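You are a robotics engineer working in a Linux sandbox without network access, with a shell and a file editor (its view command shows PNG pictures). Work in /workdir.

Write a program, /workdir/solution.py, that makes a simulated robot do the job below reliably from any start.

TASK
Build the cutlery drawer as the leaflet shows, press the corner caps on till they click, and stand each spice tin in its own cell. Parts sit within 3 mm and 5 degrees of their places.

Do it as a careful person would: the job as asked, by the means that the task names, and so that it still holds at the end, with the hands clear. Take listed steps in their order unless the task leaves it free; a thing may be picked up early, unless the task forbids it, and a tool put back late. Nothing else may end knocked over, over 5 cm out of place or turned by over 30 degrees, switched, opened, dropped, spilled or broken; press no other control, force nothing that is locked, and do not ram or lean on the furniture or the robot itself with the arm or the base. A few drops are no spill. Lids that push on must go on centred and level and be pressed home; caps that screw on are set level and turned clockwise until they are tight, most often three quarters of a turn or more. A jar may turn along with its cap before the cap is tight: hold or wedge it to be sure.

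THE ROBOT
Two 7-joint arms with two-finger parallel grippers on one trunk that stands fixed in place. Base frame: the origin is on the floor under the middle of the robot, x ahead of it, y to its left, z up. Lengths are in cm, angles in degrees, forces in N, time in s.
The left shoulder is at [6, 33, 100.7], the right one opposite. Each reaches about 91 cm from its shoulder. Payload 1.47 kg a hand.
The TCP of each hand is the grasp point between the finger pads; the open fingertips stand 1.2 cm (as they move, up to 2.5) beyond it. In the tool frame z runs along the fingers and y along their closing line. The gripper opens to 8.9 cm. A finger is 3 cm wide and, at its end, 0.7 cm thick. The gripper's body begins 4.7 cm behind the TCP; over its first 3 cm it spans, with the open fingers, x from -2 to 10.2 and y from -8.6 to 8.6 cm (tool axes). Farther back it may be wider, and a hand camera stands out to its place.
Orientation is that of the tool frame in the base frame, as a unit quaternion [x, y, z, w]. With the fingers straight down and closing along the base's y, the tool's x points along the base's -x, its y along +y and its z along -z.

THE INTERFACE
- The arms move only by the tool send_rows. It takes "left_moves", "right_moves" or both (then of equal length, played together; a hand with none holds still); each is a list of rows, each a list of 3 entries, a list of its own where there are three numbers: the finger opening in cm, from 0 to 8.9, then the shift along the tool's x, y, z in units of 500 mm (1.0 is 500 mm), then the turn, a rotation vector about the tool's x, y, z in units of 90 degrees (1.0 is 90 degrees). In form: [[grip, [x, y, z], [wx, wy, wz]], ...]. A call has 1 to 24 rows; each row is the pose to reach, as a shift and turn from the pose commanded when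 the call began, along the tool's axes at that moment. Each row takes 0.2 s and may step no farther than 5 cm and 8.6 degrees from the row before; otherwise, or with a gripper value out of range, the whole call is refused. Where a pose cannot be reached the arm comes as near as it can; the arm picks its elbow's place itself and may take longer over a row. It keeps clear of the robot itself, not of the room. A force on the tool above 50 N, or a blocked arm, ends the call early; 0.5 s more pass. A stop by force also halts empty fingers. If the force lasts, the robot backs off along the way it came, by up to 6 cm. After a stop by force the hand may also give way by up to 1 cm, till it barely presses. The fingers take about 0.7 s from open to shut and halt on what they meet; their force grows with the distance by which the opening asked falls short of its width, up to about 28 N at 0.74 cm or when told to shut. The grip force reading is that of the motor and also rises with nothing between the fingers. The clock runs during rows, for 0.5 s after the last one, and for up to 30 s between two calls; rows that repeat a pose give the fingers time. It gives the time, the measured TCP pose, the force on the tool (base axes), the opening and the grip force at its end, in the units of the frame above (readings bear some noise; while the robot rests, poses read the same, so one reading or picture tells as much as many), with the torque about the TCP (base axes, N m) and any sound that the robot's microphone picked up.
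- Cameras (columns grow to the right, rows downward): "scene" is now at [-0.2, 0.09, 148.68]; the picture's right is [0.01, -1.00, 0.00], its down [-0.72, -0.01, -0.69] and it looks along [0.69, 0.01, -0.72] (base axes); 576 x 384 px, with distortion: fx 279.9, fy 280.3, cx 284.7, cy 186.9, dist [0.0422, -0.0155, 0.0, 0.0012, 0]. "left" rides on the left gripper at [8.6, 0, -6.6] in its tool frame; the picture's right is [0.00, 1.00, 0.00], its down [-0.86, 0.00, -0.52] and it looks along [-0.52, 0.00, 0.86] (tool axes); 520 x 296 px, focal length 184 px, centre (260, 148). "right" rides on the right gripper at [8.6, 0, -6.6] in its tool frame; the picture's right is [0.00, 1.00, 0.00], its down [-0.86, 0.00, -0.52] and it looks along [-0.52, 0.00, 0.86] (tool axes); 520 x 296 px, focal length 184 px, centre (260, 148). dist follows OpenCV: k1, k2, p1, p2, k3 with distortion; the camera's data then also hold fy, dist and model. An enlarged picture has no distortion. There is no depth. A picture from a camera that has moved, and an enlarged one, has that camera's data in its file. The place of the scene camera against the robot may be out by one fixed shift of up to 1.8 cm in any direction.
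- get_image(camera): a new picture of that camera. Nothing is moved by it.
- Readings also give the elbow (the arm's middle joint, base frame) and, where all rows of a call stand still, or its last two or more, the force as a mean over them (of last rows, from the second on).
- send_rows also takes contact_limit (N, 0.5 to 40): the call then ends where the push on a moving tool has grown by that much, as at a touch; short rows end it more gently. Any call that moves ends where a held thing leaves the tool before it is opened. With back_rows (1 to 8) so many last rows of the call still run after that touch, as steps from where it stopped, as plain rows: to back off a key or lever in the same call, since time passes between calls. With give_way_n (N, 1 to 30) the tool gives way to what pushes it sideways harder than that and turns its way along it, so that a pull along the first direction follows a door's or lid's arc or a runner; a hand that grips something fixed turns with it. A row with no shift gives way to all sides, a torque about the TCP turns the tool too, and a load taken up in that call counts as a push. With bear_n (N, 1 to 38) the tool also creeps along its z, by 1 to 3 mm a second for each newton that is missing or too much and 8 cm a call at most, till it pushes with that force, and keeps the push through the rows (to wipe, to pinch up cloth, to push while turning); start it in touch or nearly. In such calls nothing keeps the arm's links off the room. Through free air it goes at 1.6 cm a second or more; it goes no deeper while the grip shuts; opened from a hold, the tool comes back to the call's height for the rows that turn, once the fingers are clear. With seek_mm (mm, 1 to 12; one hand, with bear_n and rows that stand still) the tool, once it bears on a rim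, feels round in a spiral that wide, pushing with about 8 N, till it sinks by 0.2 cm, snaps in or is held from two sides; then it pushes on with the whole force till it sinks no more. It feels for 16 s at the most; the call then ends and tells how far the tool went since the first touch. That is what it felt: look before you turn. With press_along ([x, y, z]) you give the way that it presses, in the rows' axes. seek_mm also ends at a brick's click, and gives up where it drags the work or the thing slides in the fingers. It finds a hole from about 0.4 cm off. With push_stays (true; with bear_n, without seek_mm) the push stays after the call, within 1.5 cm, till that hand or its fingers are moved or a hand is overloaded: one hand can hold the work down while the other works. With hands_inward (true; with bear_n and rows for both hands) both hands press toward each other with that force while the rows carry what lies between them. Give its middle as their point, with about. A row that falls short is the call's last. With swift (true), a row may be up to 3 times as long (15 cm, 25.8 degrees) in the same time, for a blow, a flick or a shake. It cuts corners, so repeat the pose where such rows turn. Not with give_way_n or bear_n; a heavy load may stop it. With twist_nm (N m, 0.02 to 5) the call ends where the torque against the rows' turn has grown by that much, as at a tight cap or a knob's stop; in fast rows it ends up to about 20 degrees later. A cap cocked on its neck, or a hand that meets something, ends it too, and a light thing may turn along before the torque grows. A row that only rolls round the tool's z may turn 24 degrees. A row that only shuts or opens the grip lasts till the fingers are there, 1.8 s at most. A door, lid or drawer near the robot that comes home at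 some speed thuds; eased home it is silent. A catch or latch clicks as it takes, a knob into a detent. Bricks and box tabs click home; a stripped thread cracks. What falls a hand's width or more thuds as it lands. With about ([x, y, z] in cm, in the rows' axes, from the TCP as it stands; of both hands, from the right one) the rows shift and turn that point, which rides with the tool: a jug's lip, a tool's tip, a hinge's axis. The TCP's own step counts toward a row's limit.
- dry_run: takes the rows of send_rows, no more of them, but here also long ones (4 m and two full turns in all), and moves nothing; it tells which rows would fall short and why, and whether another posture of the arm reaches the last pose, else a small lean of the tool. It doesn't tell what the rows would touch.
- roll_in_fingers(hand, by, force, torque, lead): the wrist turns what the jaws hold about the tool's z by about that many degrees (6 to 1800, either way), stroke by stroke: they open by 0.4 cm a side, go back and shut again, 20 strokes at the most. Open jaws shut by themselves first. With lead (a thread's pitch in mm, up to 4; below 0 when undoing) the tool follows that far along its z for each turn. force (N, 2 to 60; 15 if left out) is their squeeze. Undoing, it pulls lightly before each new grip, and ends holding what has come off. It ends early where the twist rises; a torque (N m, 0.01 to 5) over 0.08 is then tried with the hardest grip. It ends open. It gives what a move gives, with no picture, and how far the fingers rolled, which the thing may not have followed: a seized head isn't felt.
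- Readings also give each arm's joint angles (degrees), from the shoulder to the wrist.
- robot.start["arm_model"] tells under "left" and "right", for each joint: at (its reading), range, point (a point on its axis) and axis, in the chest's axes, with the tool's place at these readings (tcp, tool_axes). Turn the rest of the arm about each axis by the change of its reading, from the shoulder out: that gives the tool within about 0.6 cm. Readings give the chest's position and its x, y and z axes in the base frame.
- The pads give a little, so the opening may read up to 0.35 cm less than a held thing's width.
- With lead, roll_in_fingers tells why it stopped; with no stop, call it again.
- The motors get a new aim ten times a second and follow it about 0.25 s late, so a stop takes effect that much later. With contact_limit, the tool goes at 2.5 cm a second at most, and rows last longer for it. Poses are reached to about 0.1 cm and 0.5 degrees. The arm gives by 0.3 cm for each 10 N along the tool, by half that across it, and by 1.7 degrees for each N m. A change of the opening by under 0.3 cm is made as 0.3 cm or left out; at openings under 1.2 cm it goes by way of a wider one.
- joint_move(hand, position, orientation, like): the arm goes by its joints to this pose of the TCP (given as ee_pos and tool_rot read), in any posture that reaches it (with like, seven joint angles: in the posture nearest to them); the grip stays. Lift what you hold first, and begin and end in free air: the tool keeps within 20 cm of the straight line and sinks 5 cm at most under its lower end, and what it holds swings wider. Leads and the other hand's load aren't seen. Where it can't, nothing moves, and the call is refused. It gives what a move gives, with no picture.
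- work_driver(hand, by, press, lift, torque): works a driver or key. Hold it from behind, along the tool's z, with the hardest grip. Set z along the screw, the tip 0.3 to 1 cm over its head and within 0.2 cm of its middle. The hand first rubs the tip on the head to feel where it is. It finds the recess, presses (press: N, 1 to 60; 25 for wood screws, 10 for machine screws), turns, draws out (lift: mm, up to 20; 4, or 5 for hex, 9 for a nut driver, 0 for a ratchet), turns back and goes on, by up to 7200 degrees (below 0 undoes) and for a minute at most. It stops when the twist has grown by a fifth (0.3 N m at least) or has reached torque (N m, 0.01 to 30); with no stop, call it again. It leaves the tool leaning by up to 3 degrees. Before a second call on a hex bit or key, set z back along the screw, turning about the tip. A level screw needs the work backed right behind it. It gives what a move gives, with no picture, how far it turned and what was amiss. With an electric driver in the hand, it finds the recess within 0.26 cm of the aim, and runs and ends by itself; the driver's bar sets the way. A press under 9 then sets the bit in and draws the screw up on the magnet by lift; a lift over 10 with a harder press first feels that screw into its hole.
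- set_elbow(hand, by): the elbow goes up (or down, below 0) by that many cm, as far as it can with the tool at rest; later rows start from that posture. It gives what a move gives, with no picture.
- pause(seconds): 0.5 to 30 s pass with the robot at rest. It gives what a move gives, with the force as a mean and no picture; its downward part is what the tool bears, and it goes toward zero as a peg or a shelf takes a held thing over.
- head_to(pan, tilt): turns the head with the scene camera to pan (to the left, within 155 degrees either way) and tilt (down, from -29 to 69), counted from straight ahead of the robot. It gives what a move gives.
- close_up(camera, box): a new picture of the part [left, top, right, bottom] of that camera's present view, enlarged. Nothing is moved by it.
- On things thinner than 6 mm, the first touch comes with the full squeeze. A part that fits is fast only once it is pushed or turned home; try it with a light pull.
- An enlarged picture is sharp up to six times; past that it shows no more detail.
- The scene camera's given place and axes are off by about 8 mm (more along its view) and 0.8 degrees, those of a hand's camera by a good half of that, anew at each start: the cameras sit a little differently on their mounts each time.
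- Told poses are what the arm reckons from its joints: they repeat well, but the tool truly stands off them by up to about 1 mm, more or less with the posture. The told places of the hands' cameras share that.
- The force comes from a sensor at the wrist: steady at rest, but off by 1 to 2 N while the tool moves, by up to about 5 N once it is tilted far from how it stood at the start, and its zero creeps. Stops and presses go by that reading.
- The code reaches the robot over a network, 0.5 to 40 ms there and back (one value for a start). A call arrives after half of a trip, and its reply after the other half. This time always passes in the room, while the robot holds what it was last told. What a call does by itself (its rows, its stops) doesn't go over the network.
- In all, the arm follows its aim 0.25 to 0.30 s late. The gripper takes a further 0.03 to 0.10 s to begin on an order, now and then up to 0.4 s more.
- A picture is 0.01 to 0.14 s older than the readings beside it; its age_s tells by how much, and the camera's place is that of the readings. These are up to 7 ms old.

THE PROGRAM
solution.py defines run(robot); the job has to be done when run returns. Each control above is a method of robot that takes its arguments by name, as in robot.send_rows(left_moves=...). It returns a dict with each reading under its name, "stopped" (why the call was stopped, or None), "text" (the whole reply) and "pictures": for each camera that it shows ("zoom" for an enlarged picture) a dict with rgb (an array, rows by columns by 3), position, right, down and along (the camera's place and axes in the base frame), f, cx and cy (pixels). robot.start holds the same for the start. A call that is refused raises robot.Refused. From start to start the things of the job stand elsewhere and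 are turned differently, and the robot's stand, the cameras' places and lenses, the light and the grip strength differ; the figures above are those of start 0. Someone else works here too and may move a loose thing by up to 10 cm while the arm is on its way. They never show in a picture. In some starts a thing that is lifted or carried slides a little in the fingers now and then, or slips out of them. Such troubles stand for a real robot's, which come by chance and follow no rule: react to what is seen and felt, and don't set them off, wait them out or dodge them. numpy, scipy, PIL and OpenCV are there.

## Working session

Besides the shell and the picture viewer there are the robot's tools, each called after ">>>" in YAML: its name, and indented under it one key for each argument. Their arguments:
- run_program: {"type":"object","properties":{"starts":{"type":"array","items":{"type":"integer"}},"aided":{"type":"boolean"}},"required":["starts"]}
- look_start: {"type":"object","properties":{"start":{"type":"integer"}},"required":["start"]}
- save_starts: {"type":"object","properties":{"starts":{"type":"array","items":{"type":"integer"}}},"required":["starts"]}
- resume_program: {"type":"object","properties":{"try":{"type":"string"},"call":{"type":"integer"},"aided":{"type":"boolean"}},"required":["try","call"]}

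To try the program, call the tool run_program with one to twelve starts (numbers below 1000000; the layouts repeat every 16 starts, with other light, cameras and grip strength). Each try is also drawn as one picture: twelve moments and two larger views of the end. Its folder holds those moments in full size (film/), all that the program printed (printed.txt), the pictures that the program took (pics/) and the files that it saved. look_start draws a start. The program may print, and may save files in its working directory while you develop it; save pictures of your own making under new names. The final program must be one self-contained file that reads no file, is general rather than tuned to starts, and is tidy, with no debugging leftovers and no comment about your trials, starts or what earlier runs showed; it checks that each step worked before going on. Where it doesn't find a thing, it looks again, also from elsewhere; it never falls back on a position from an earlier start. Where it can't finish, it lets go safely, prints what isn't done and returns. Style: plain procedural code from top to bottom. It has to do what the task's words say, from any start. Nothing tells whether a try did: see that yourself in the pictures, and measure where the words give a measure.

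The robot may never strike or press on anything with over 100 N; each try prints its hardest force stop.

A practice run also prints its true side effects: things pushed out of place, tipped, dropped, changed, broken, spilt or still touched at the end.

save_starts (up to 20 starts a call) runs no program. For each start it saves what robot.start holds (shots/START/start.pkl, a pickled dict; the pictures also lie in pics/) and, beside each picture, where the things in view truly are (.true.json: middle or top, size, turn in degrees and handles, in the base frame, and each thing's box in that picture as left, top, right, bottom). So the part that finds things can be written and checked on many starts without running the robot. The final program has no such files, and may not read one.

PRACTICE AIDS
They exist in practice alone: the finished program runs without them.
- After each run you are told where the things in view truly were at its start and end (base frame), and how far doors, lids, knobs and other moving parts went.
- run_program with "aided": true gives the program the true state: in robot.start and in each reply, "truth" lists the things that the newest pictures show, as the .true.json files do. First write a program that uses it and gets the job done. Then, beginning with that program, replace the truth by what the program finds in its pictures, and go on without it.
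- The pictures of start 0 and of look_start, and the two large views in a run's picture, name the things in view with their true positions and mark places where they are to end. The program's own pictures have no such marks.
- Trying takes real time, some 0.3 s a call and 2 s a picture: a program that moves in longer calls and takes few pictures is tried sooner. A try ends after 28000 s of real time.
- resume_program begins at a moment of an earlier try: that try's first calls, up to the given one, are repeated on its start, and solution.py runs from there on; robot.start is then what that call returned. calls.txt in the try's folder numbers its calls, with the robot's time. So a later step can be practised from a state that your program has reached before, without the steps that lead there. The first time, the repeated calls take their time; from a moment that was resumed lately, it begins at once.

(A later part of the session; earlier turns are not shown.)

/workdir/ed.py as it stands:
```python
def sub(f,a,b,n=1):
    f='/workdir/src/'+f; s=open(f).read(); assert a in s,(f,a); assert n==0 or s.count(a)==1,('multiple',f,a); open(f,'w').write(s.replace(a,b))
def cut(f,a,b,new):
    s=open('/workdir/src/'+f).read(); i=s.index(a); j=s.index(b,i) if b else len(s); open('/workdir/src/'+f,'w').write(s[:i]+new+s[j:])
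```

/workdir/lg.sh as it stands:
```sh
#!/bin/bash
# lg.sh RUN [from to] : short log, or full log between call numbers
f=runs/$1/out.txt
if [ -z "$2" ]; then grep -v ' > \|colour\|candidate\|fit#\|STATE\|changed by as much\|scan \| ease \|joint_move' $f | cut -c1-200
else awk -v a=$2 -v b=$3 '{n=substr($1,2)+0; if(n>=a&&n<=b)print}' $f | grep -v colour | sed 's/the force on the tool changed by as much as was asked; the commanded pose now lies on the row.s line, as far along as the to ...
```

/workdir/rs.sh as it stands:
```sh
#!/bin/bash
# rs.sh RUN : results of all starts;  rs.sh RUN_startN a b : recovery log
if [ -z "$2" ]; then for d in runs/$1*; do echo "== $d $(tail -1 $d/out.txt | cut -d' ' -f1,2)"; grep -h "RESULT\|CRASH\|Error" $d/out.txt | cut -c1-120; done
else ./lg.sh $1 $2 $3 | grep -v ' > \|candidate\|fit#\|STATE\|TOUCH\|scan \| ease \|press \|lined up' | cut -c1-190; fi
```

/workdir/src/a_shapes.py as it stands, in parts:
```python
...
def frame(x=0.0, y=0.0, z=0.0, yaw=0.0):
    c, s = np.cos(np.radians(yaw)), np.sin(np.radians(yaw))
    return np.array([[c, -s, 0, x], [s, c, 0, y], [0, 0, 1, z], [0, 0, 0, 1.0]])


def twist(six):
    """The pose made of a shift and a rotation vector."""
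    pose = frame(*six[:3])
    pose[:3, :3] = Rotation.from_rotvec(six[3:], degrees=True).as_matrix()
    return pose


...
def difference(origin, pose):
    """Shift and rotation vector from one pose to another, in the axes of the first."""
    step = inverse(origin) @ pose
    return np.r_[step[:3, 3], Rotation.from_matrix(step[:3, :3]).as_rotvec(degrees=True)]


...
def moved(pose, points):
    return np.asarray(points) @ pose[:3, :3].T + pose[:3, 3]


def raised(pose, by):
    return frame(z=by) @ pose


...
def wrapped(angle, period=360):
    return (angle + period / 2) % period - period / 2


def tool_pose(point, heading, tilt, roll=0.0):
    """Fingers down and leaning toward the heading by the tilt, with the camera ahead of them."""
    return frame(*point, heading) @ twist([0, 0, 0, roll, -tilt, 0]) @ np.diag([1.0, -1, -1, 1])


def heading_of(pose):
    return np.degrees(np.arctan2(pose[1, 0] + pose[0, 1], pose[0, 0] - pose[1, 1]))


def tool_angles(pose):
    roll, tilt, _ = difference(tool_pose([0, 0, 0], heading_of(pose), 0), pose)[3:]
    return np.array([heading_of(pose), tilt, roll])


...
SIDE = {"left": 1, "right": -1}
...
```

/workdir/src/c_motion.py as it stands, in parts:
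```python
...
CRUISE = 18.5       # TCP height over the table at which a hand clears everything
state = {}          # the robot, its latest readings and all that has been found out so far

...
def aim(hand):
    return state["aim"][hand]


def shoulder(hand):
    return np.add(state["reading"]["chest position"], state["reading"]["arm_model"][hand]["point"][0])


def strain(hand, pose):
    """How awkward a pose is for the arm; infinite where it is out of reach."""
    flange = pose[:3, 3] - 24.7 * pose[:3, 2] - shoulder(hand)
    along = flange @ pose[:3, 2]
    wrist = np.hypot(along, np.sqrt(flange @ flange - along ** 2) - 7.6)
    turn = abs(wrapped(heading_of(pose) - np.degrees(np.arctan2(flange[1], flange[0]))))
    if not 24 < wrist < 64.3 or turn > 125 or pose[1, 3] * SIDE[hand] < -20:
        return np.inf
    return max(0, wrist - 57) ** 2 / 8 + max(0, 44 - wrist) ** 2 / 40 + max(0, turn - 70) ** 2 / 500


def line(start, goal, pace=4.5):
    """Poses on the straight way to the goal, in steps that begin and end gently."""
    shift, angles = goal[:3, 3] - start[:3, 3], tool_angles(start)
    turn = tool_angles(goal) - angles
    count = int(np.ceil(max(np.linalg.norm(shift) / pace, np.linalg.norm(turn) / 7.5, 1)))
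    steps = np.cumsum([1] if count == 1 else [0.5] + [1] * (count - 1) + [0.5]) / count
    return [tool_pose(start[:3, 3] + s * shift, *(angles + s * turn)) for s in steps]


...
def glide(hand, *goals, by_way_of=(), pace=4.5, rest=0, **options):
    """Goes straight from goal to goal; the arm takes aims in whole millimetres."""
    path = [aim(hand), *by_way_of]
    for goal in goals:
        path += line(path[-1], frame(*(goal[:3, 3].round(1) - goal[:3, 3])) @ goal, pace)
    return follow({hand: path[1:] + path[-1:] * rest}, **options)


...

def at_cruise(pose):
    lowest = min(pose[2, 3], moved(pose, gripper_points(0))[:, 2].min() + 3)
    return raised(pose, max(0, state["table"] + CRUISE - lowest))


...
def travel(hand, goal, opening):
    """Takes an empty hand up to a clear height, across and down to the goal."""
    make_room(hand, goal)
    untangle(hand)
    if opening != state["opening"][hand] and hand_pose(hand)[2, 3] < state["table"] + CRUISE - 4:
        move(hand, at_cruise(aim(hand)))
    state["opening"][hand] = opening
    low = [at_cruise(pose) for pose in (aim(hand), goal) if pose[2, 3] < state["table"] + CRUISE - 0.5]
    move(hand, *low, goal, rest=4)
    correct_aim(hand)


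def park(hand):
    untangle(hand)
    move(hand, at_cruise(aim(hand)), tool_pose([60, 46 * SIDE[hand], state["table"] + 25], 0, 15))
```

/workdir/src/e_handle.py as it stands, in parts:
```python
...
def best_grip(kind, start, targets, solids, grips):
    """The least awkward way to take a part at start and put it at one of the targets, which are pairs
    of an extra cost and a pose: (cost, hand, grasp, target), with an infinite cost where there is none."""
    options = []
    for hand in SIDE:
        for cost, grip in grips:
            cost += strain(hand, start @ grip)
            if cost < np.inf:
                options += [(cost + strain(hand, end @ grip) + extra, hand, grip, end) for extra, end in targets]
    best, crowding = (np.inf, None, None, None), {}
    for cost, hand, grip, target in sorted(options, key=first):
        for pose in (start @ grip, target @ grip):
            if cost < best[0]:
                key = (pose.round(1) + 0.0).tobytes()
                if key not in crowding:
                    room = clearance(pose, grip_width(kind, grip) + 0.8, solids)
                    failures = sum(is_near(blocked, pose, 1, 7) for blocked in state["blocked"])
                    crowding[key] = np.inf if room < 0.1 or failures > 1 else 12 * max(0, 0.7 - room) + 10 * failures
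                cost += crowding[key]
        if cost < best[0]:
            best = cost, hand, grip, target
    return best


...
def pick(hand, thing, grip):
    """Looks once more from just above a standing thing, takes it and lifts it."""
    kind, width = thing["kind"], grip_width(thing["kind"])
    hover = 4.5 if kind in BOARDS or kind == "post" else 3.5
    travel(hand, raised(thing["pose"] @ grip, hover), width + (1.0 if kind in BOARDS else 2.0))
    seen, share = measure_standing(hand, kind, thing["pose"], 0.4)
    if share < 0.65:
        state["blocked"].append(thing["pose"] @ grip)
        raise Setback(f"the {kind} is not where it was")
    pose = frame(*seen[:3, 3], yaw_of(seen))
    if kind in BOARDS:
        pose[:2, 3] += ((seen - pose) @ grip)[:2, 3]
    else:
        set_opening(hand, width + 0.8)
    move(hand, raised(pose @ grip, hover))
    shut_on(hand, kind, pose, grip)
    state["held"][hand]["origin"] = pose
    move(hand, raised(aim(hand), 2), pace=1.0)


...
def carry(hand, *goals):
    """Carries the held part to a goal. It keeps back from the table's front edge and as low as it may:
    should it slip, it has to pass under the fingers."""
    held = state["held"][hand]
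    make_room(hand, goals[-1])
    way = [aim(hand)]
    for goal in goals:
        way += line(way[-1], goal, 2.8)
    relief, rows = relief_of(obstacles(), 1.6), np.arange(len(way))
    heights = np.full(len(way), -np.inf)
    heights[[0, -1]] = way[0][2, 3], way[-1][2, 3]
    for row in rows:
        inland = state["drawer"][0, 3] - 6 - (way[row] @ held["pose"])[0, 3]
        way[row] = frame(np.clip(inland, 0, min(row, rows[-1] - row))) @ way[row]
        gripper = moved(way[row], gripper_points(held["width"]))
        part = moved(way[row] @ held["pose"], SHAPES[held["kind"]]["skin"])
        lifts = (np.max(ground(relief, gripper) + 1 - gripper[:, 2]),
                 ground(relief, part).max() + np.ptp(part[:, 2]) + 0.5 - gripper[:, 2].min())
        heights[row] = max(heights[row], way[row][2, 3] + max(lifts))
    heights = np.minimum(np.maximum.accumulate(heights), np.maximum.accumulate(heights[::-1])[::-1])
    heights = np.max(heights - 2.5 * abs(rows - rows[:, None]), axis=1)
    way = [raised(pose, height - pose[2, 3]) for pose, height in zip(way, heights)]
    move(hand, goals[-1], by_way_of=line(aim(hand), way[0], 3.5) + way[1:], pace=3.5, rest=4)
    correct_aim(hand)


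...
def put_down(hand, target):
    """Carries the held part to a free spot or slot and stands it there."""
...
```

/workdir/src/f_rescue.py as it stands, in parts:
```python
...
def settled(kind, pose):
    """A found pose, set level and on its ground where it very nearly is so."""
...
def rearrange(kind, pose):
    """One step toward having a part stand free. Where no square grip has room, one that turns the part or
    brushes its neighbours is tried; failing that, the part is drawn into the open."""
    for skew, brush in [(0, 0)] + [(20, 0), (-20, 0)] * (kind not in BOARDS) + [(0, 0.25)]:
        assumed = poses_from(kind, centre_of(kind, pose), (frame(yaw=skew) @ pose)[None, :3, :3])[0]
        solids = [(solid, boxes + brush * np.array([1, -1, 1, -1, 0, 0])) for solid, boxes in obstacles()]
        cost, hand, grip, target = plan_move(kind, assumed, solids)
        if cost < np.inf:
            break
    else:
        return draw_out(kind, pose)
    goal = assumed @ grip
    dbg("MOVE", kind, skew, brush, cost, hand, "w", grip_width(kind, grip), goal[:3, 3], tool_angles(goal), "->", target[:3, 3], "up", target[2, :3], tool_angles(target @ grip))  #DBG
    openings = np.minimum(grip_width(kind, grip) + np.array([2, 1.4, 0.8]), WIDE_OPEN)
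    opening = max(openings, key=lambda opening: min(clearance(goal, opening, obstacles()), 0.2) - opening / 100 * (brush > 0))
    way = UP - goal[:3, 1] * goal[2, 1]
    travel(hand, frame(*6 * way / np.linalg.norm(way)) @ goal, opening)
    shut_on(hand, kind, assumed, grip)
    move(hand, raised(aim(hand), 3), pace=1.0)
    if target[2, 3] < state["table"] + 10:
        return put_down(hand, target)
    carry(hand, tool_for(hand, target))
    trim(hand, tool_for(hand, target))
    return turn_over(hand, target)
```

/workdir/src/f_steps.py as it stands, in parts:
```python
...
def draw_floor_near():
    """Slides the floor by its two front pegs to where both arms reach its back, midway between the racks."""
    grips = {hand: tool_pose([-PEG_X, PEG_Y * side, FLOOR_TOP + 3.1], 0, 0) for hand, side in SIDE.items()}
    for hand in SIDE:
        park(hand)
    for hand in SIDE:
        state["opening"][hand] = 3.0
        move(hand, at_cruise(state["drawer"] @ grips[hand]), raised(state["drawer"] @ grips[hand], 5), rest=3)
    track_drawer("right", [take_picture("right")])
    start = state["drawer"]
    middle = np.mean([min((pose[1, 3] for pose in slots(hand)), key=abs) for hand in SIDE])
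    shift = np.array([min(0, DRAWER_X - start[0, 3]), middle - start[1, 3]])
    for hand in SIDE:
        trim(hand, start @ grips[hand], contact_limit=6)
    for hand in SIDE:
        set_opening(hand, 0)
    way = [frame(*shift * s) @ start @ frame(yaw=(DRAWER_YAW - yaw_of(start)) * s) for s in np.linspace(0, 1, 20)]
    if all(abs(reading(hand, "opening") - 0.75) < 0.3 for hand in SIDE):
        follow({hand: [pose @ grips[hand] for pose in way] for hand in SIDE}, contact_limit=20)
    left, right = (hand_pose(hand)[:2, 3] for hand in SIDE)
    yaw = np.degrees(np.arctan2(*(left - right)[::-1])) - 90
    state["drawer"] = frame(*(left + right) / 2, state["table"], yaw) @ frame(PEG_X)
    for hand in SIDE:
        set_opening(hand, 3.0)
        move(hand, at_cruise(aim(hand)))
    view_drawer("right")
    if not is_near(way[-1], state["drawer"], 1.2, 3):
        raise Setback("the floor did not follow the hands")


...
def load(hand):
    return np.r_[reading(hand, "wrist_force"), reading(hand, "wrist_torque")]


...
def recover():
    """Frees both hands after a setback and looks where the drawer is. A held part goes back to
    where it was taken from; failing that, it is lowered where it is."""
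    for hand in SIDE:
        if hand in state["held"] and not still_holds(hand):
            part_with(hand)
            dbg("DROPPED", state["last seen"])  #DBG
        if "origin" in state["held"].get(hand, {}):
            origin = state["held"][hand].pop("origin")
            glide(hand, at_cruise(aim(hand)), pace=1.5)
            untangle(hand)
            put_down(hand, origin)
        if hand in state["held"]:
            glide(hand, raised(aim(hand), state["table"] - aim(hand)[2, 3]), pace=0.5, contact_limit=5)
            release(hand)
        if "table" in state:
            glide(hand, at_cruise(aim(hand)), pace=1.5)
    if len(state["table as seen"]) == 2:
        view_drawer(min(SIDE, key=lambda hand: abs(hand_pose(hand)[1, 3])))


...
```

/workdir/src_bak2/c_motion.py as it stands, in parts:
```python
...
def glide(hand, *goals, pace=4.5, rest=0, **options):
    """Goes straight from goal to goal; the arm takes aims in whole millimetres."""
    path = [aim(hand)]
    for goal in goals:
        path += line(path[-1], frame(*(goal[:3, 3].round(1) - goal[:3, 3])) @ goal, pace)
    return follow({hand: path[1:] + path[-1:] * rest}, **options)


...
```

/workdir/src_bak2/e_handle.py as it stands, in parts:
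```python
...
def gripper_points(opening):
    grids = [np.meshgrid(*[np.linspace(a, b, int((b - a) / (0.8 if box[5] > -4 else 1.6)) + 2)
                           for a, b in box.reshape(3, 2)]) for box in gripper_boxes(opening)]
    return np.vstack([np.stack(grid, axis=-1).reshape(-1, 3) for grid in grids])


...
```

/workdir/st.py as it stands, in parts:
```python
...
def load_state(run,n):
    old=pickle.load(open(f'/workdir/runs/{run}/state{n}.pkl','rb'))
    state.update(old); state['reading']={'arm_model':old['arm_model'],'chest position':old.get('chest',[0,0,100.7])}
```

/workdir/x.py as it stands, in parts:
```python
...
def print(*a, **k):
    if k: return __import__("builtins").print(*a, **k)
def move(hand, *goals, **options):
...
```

```bash
cd /workdir && ./rs.sh 026_start3 120 600 | grep -v "picked\|set_down\|hold post\|rough\|locate\|left the tool\|DROPPED" | cut -c1-170
```

```text
[128 147s] plan post (76.91 36.59 73.87 y-21.5) 6.65 left [-0.34 0. 5.85] [-21.54 20. -0. ] [-81.52 20. 0. ] False
[141 174s] plan post (63.84 -1.19 75.60 y-81.5) 0.52 right [ 0.42 -0. 5.89] [98.48 25. -0. ] [ 8.48 25. 0. ] True
[151 193s] INJECT post (68.61 -4.19 80.09 y-115.5)
[176 224s] STRAY#40 close post [66.32 -2.96 78.64] up [0.01 0. 1. ] yaw -102 m 1.15 share 0.23 [4. 3.26 0.9 ] (array([ 0.02, 0.04, -0.36]), 0)
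[176 224s] plan post (66.32 -2.96 75.60 y-102.4) 0.35 right [ 0.42 -0. 5.89] [77.61 25. 0. ] [ 8.48 25. 0. ] True
[199 257s] RESULT back right post ok 120 79
[207 264s] plan post (65.58 38.01 73.87 y11.7) 1.23 left [0. 0.34 5.85] [-78.26 20. -0. ] [ 8.48 20. 0. ] True
[216 281s] ! send_rows ['heard: thud']
[216 281s] INJECT post (61.06 12.76 80.41 y55.1)
[241 313s] STRAY#53 close post [56.56 12.67 76.76] up [ 1. 0.02 -0.02] yaw -112 m 1.35 share 0.21 [3.97 3.46 0.9 ] (array([ 0.26, 0.17, -0.14]), 90)
[241 313s] MOVE post 0 0 11.89 left w 2.57 [55.18 11.92 78.82] [28.77 45. -0. ] -> [59.96 4.21 75.47] up [ 0. -0. 1.] [-111.5 -45. -0. ]
[265 360s] joint_move left [-14.3, 1.3, 6.3, 109.3, 1.4, 59.5, -8.8]
[268 364s] STRAY#54 close post [60.04 4.15 78.58] up [0.01 0.01 1. ] yaw -111 m 1.24 share 0.25 [4.08 3.38 1.54] (array([ 0.04, -0.05, -0.42]), 0)
[268 364s] plan post (60.04 4.15 75.47 y-110.9) 2.61 left [ 0.34 -0. 5.85] [69.14 20. -0. ] [-81.5 20. -0. ] True
[292 400s] RESULT front right post ok 199 93
[296 406s] plan post (53.50 31.77 73.87 y31.2) 1.99 left [0. 0. 5.49] [31.22 -0. -0. ] [ 8.57 -0. 0. ] True
[305 420s] INJECT post (55.43 27.68 84.67 y27.7)
[330 451s] STRAY#63 close post [55.04 28.92 75.27] up [-0.01 1. -0.01] yaw 40 m 2.45 share 0.38 [3.37 3.2 0.26] (array([-0.26, 0.22, -0.03]), 90)
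[330 451s] MOVE post 0 0 23.45 left w 2.57 [53.34 30.94 77.06] [-49.93 -0. 0. ] -> [59.5 7.26 76.76] up [-0. 1. 0.] [-81.52 0. -0. ]
[354 496s] joint_move left [-18.5, 1.5, 10.4, 109.2, 1.4, 59.5, -8.7]
[357 500s] STRAY#64 close post [60.08 4.09 76.77] up [-1. -0.01 -0. ] yaw 168 m 1.80 share 0.28 [2.35 2.04 0.15] (array([-0.02, 0.29, -0.13]), 90)
[357 500s] MOVE post 0 0 12.82 right w 2.57 [60.3 2.53 78.82] [98.25 45. 0. ] -> [59.96 4.19 75.47] up [-0. 0. 1.] [-81.52 -45. -0. ]
[383 550s] STRAY#65 close post [60. 3.92 78.48] up [ 0. -0. 1.] yaw -172 m 1.21 share 0.24 [4.03 3.27 1.3 ] (array([-0. , -0.08, -0.52]), 0)
[383 550s] plan post (60.00 3.92 75.47 y-172.2) 5.92 right [0. 0. 5.49] [-82.17 0. -0. ] [98.48 -0. 0. ] True
[408 592s] RESULT front left post ok 292 116
[412 599s] plan post (84.66 38.35 73.87 y-23.9) 2.20 left [-0.64 0. 5.87] [-23.9 40. -0. ] [-81.51 40. -0. ] True
[421 614s] INJECT post (73.64 18.23 84.74 y-68.5)
[446 646s] STRAY#74 close post [78.1 22.59 81.04] up [-0.34 -0.92 0.22] yaw -53 m 2.19 share 0.34 [4.53 4. 1.25] (array([-0.3 , -0.21, -0.16]), 77)
[446 646s] MOVE post 0 0 29.32 left w 2.57 [78.25 21.55 83.61] [29.06 41.71 21.54] -> [64.48 8. 76.75] up [ 0. -1. 0.] [-81.53 30. -0. ]
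[470 691s] joint_move left [-11.5, 1.4, 3.2, 109.3, 1.8, 59.3, -9.0]
[473 694s] STRAY#75 close post [65.03 4.93 76.67] up [ 0. -1. 0.] yaw -172 m 1.88 share 0.29 [4.07 3.64 1.15] (array([-0.07, 0.33, -0.23]), 90)
[473 694s] MOVE post 0 0 13.21 right w 2.57 [65.25 3.37 78.81] [98.14 45. -0. ] -> [64.94 4.93 75.47] up [-0. -0. 1.] [-81.53 -45. -0. ]
[480 716s] ! send_rows ['right hand out of reach, approached as far as the arm can: row 18 (row 18: the arm is stretched; short by 0.2 cm and 6.0 degrees)']
[480 716s] SETBACK back left post the right arm was stopped: out of reach
[485 724s] ! send_rows ['right hand out of reach, approached as far as the arm can: row 2 (row 2: the arm is stretched; short by 1.3 cm and 0.0 degrees)']
[486 725s] ! send_rows ['right hand out of reach, approached as far as the arm can: row 1 (row 1: the arm is stretched; short by 0.5 cm and 0.0 degrees)']
[486 725s] SETBACK back left post the right arm was stopped: out of reach
[488 726s] ! send_rows ['right hand out of reach, approached as far as the arm can: row 2 (row 2: the arm is stretched; short by 0.7 cm and 0.0 degrees)']
[489 727s] ! send_rows ['right hand out of reach, approached as far as the arm can: row 1 (row 1: the arm is stretched; short by 2.8 cm and 0.0 degrees)']
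[489 727s] SETBACK back left post the right arm was stopped: out of reach
[491 729s] ! send_rows ['right hand out of reach, approached as far as the arm can: row 2 (row 2: the arm is stretched; short by 0.8 cm and 0.0 degrees)']
[514 760s] STRAY#78 close post [62.8 3.29 76.72] up [ 1. -0.02 0.02] yaw 51 m 1.87 share 0.29 [4.4 3.92 1.93] (array([ 0.3 , -0.11, -0.18]), 90)
[514 760s] MOVE post 0 0 12.25 left w 2.57 [61.23 3.45 78.94] [-5.9 45. -0. ] -> [64.92 5.02 75.59] up [0. 0. 1.] [-141.51 -45. 0. ]
[540 805s] STRAY#79 close post [65. 4.92 78.55] up [ 0. -0. 1.] yaw -52 m 1.02 share 0.21 [3.84 3.11 0.83] (array([-0. , -0.08, -0.45]), 0)
[540 805s] plan post (65.00 4.92 75.59 y-51.8) 0.14 left [-0. -0.34 5.85] [38.18 20. -0. ] [ 8.49 20. -0. ] True
[567 845s] RESULT back left post ok 408 159
```

```bash
cd /workdir && python3 - <<'E'
from ed import sub,cut
import re
sub('c_motion.py','''def strain(hand, pose):
    """How awkward a pose is for the arm; infinite where it is out of reach."""
    flange = pose[:3, 3] - 24.7 * pose[:3, 2] - shoulder(hand)
    along = flange @ pose[:3, 2]
    wrist = np.hypot(along, np.sqrt(flange @ flange - along ** 2) - 7.6)
    turn = abs(wrapped(heading_of(pose) - np.degrees(np.arctan2(flange[1], flange[0]))))
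    if not 24 < wrist < 64.3 or''','''def wrist_place(hand, pose):
    """The distance and bearing of the wrist from the shoulder."""
    flange = pose[:3, 3] - 24.7 * pose[:3, 2] - shoulder(hand)
    along = flange @ pose[:3, 2]
    return np.hypot(along, np.sqrt(flange @ flange - along ** 2) - 7.6), np.degrees(np.arctan2(flange[1], flange[0]))


def within_reach(hand, pose, most=np.inf):
    """The pose, drawn in toward the shoulder as far as need be."""
    wrist, bearing = wrist_place(hand, pose)
    return frame(*moved(frame(yaw=bearing), [-np.clip(1.15 * (wrist - REACH), 0, most), 0, 0])) @ pose


def strain(hand, pose):
    """How awkward a pose is for the arm; infinite where it is out of reach."""
    wrist, bearing = wrist_place(hand, pose)
    turn = abs(wrapped(heading_of(pose) - bearing))
    if not 24 < wrist < REACH or''')
sub('c_motion.py','''state = {} ''','''REACH = 64.3        # from the shoulder to the wrist
state = {} ''')
sub('c_motion.py','''def at_cruise(pose):
    lowest = min(pose[2, 3], moved(pose, gripper_points(0))[:, 2].min() + 3)
    return raised(pose, max(0, state["table"] + CRUISE - lowest))''','''def at_cruise(hand, pose=None):
    """The pose at a clear height over the given one, or over the hand."""
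    pose = aim(hand) if pose is None else pose
    lowest = min(pose[2, 3], moved(pose, gripper_points(0))[:, 2].min() + 3)
    return within_reach(hand, raised(pose, max(0, state["table"] + CRUISE - lowest)))''')
for f in ('c_motion.py','f_steps.py'):
    s=open('src/'+f).read()
    s=s.replace('at_cruise(aim(hand))','at_cruise(hand)').replace('at_cruise(pose) for','at_cruise(hand, pose) for').replace('at_cruise(state["drawer"] @ grips','at_cruise(hand, state["drawer"] @ grips')
    open('src/'+f,'w').write(s)
sub('c_motion.py','''    path = [aim(hand), *by_way_of]
    for goal in goals:''','''    path = [aim(hand)]
    for pose in by_way_of:
        path += line(path[-1], pose, 4.9)
    for goal in goals:''')
sub('c_motion.py','''np.linalg.norm(turn) / 7.5, 1)))''','''np.linalg.norm(turn) / 7.5, 1) - 1e-6))''')
sub('c_motion.py','''    move(hand, *low, goal, rest=4)
''','''    way = [aim(hand)]
    for pose in low + [goal]:
        way += line(way[-1], pose)
    move(hand, goal, by_way_of=[within_reach(hand, pose) for pose in way[1:-1]], rest=4)
''')
sub('e_handle.py','''        way[row] = frame(np.clip(inland, 0, min(row, rows[-1] - row))) @ way[row]
''','''        leeway = min(row, rows[-1] - row)
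        way[row] = within_reach(hand, frame(np.clip(inland, 0, leeway)) @ way[row], 2 * leeway)
''')
sub('e_handle.py','''                options += [(cost + strain(hand, end @ grip) + extra, hand, grip, end) for extra, end in targets]
''','''                options += [(cost + extra + strain(hand, end @ grip) + (turn / 120) ** 2, hand, grip, end)
                            for extra, end in targets for turn in [heading_of(end @ grip) - heading_of(start @ grip)]]
''')
sub('f_rescue.py','''    if target[2, 3] < state["table"] + 10:
        return''','''    if target[2, 3] < state["table"] + 10:
        state["held"][hand]["refuge"] = target
        return''')
for f in ('e_handle.py','f_steps.py'):
    s=open('src/'+f).read()
    s=s.replace('["origin"]','["refuge"]').replace('"origin" in','"refuge" in').replace('origin = state["held"][hand].pop("origin")','refuge = state["held"][hand].pop("refuge")').replace('put_down(hand, origin)','put_down(hand, refuge)')
    open('src/'+f,'w').write(s)
E
grep -n "at_cruise\|refuge" src/*.py | cut -c1-150
python3 mkplans.py "{1:'bbbb dddd',3:'bbbb dddd',5:'bbbb dddd',2:'bbbb bbbb dddd',6:'bbbb bbbb dddd',7:'bbbb bbbb ---- dddd',8:'bbbb bbbb ---- dddd',11:'bbbb bbbb ---- dddd',10:'bbbb bbbb ---- bbbb dddd',12:'bbbb bbbb ---- bbbb dddd'}"; ./build.sh x.py; OMP_NUM_THREADS=1 timeout 300 python3 t7.py 0 2>&1 | tail -5; cat st.py
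```

```text
src/c_motion.py:142:def at_cruise(hand, pose=None):
src/c_motion.py:154:    glide(hand, at_cruise(hand))
src/c_motion.py:185:        move(hand, at_cruise(hand))
src/c_motion.py:187:    low = [at_cruise(hand, pose) for pose in (aim(hand), goal) if pose[2, 3] < state["table"] + CRUISE - 0.5]
src/c_motion.py:197:    move(hand, at_cruise(hand), tool_pose([60, 46 * SIDE[hand], state["table"] + 25], 0, 15))
src/e_handle.py:130:    state["held"][hand]["refuge"] = pose
src/f_rescue.py:218:        state["held"][hand]["refuge"] = target
src/f_steps.py:32:        move(hand, at_cruise(hand, state["drawer"] @ grips[hand]), raised(state["drawer"] @ grips[hand], 5), rest=3)
src/f_steps.py:49:        move(hand, at_cruise(hand))
src/f_steps.py:280:        if "refuge" in state["held"].get(hand, {}):
src/f_steps.py:281:            refuge = state["held"][hand].pop("refuge")
src/f_steps.py:282:            glide(hand, at_cruise(hand), pace=1.5)
src/f_steps.py:284:            put_down(hand, refuge)
src/f_steps.py:289:            glide(hand, at_cruise(hand), pace=1.5)
1939 solution.py
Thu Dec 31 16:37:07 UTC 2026
0 post [70.08 -5.1  78.7 ] [-0.  0.  1.] yaw -126 m 0.90 share 0.21 [2.83 2.35 0.9 ] snap 4s STANDS
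import pickle,glob,sys
exec(''.join(open(f).read() for f in sorted(glob.glob('/workdir/src/[a-g]_*.py'))))
np.set_printoptions(suppress=True, precision=2, linewidth=250)
def dbg(*a): print(*a)
def dbg_fit(*a): pass
def show(T): return "(%.2f %.2f %.2f y%.1f)"%(*T[:3,3],yaw_of(T))
def load_state(run,n):
    old=pickle.load(open(f'/workdir/runs/{run}/state{n}.pkl','rb'))
    state.update(old); state['reading']={'arm_model':old['arm_model'],'chest position':old.get('chest',[0,0,100.7])}
```

```bash
cd /workdir && cat > mock.py <<'E'
from st import *
import st
class Robot:
    class Refused(Exception): pass
    def __init__(s): s.P={h:state['aim'][h].copy() for h in SIDE}; s.o=dict(state['opening']); s.n=0
    def rd(s):
        r={'text':'','stopped':None,'time_s':0}
        for h in SIDE:
            r.update({h+'_ee_pos':s.P[h][:3,3],h+'_tool_rot':Rotation.from_matrix(s.P[h][:3,:3]).as_quat(),h+'_opening':max(s.o[h],s.w),h+'_joint angles':np.zeros(7),h+'_wrist_force':np.zeros(3),h+'_wrist_torque':np.zeros(3),h+'_gripper_force':0})
        return r
    w=0
    def send_rows(s,**k):
        for h in SIDE:
            if h+'_moves' in k:
                prev=s.P[h]; P0=prev; worst=0
                for g,sh,tu in k[h+'_moves']:
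                    P=P0@twist(np.r_[np.array(sh)*50,np.array(tu)*90]); d=difference(prev,P); prev=P; s.o[h]=g
                    assert np.linalg.norm(d[:3])<=5 and np.linalg.norm(d[3:])<=8.6,d
                    worst=max(worst,wrist_place(h,P)[0])
                s.P[h]=prev; print('  rows',h,len(k[h+'_moves']),prev[:3,3],tool_angles(prev),'reach %.1f'%worst)
        return s.rd()
def start(run,n):
    load_state(run,n); state['robot']=R=Robot(); state['reading'].update(R.rd()); return R
st.dbg_call=st.dbg_aim=lambda *a:None
E
cat > t9.py <<'E'
from mock import *
R=start('026_start1',195)
tag,kind,views,pose,T,S,am=pickle.load(open('runs/026_start1/stray054.pkl','rb'))
state['loose']=S['loose']; R.w=2.6
rearrange(kind,settled(kind,pose)); travel('left',tool_pose([80,10,85],30,40),3); park('left')
E
OMP_NUM_THREADS=1 python3 t9.py
```

```text
MOVE post 0 0 15.343567271090048 right w 2.57 [64.95  3.56 79.  ] [100.02  45.     0.  ] -> [64.86  5.17 75.66] up [0. 0. 1.] [159.14 -45.    -0.  ]
  rows right 3 [ 79.1 -13.8  92.6] [ 9.07 24.82 -0.  ] reach 59.4
  rows right 21 [65.   3.6 85. ] [100.02  45.    -0.  ] reach 58.7
  rows right 5 [65.   3.6 79. ] [100.02  45.     0.  ] reach 57.6
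  rows right 2 [65.   3.6 79. ] [100.02  45.     0.  ] reach 57.6
picked post 2.6 0.0
  rows right 4 [65.   3.6 82. ] [100.02  45.     0.  ] reach 57.6
  rows right 22 [62.9  5.9 86.3] [159.14 -45.    -0.  ] reach 62.4
  rows right 3 [62.9  5.9 84.8] [159.14 -45.    -0.  ] reach 53.3
  rows right 13 [62.9  5.9 80.8] [159.14 -45.    -0.  ] reach 53.5
  rows right 12 [62.9  5.9 79.7] [159.14 -45.    -0.  ] reach 53.6
set_down -0.5947426906986664 [0. 0. 0.]
  rows right 2 [62.9  5.9 79.7] [159.14 -45.    -0.  ] reach 53.6
  rows right 7 [62.9  5.9 84.2] [159.14 -45.    -0.  ] reach 53.5
  rows right 24 [ 60.44 -38.1   98.25] [24.22  5.87 -0.  ] reach 57.0
  rows right 4 [ 60.  -46.   99.1] [-0. 15. -0.] reach 48.8
  rows left 18 [80. 10. 85.] [30. 40.  0.] reach 61.2
  rows left 14 [60.  46.  99.1] [ 0. 15.  0.] reach 61.2
```

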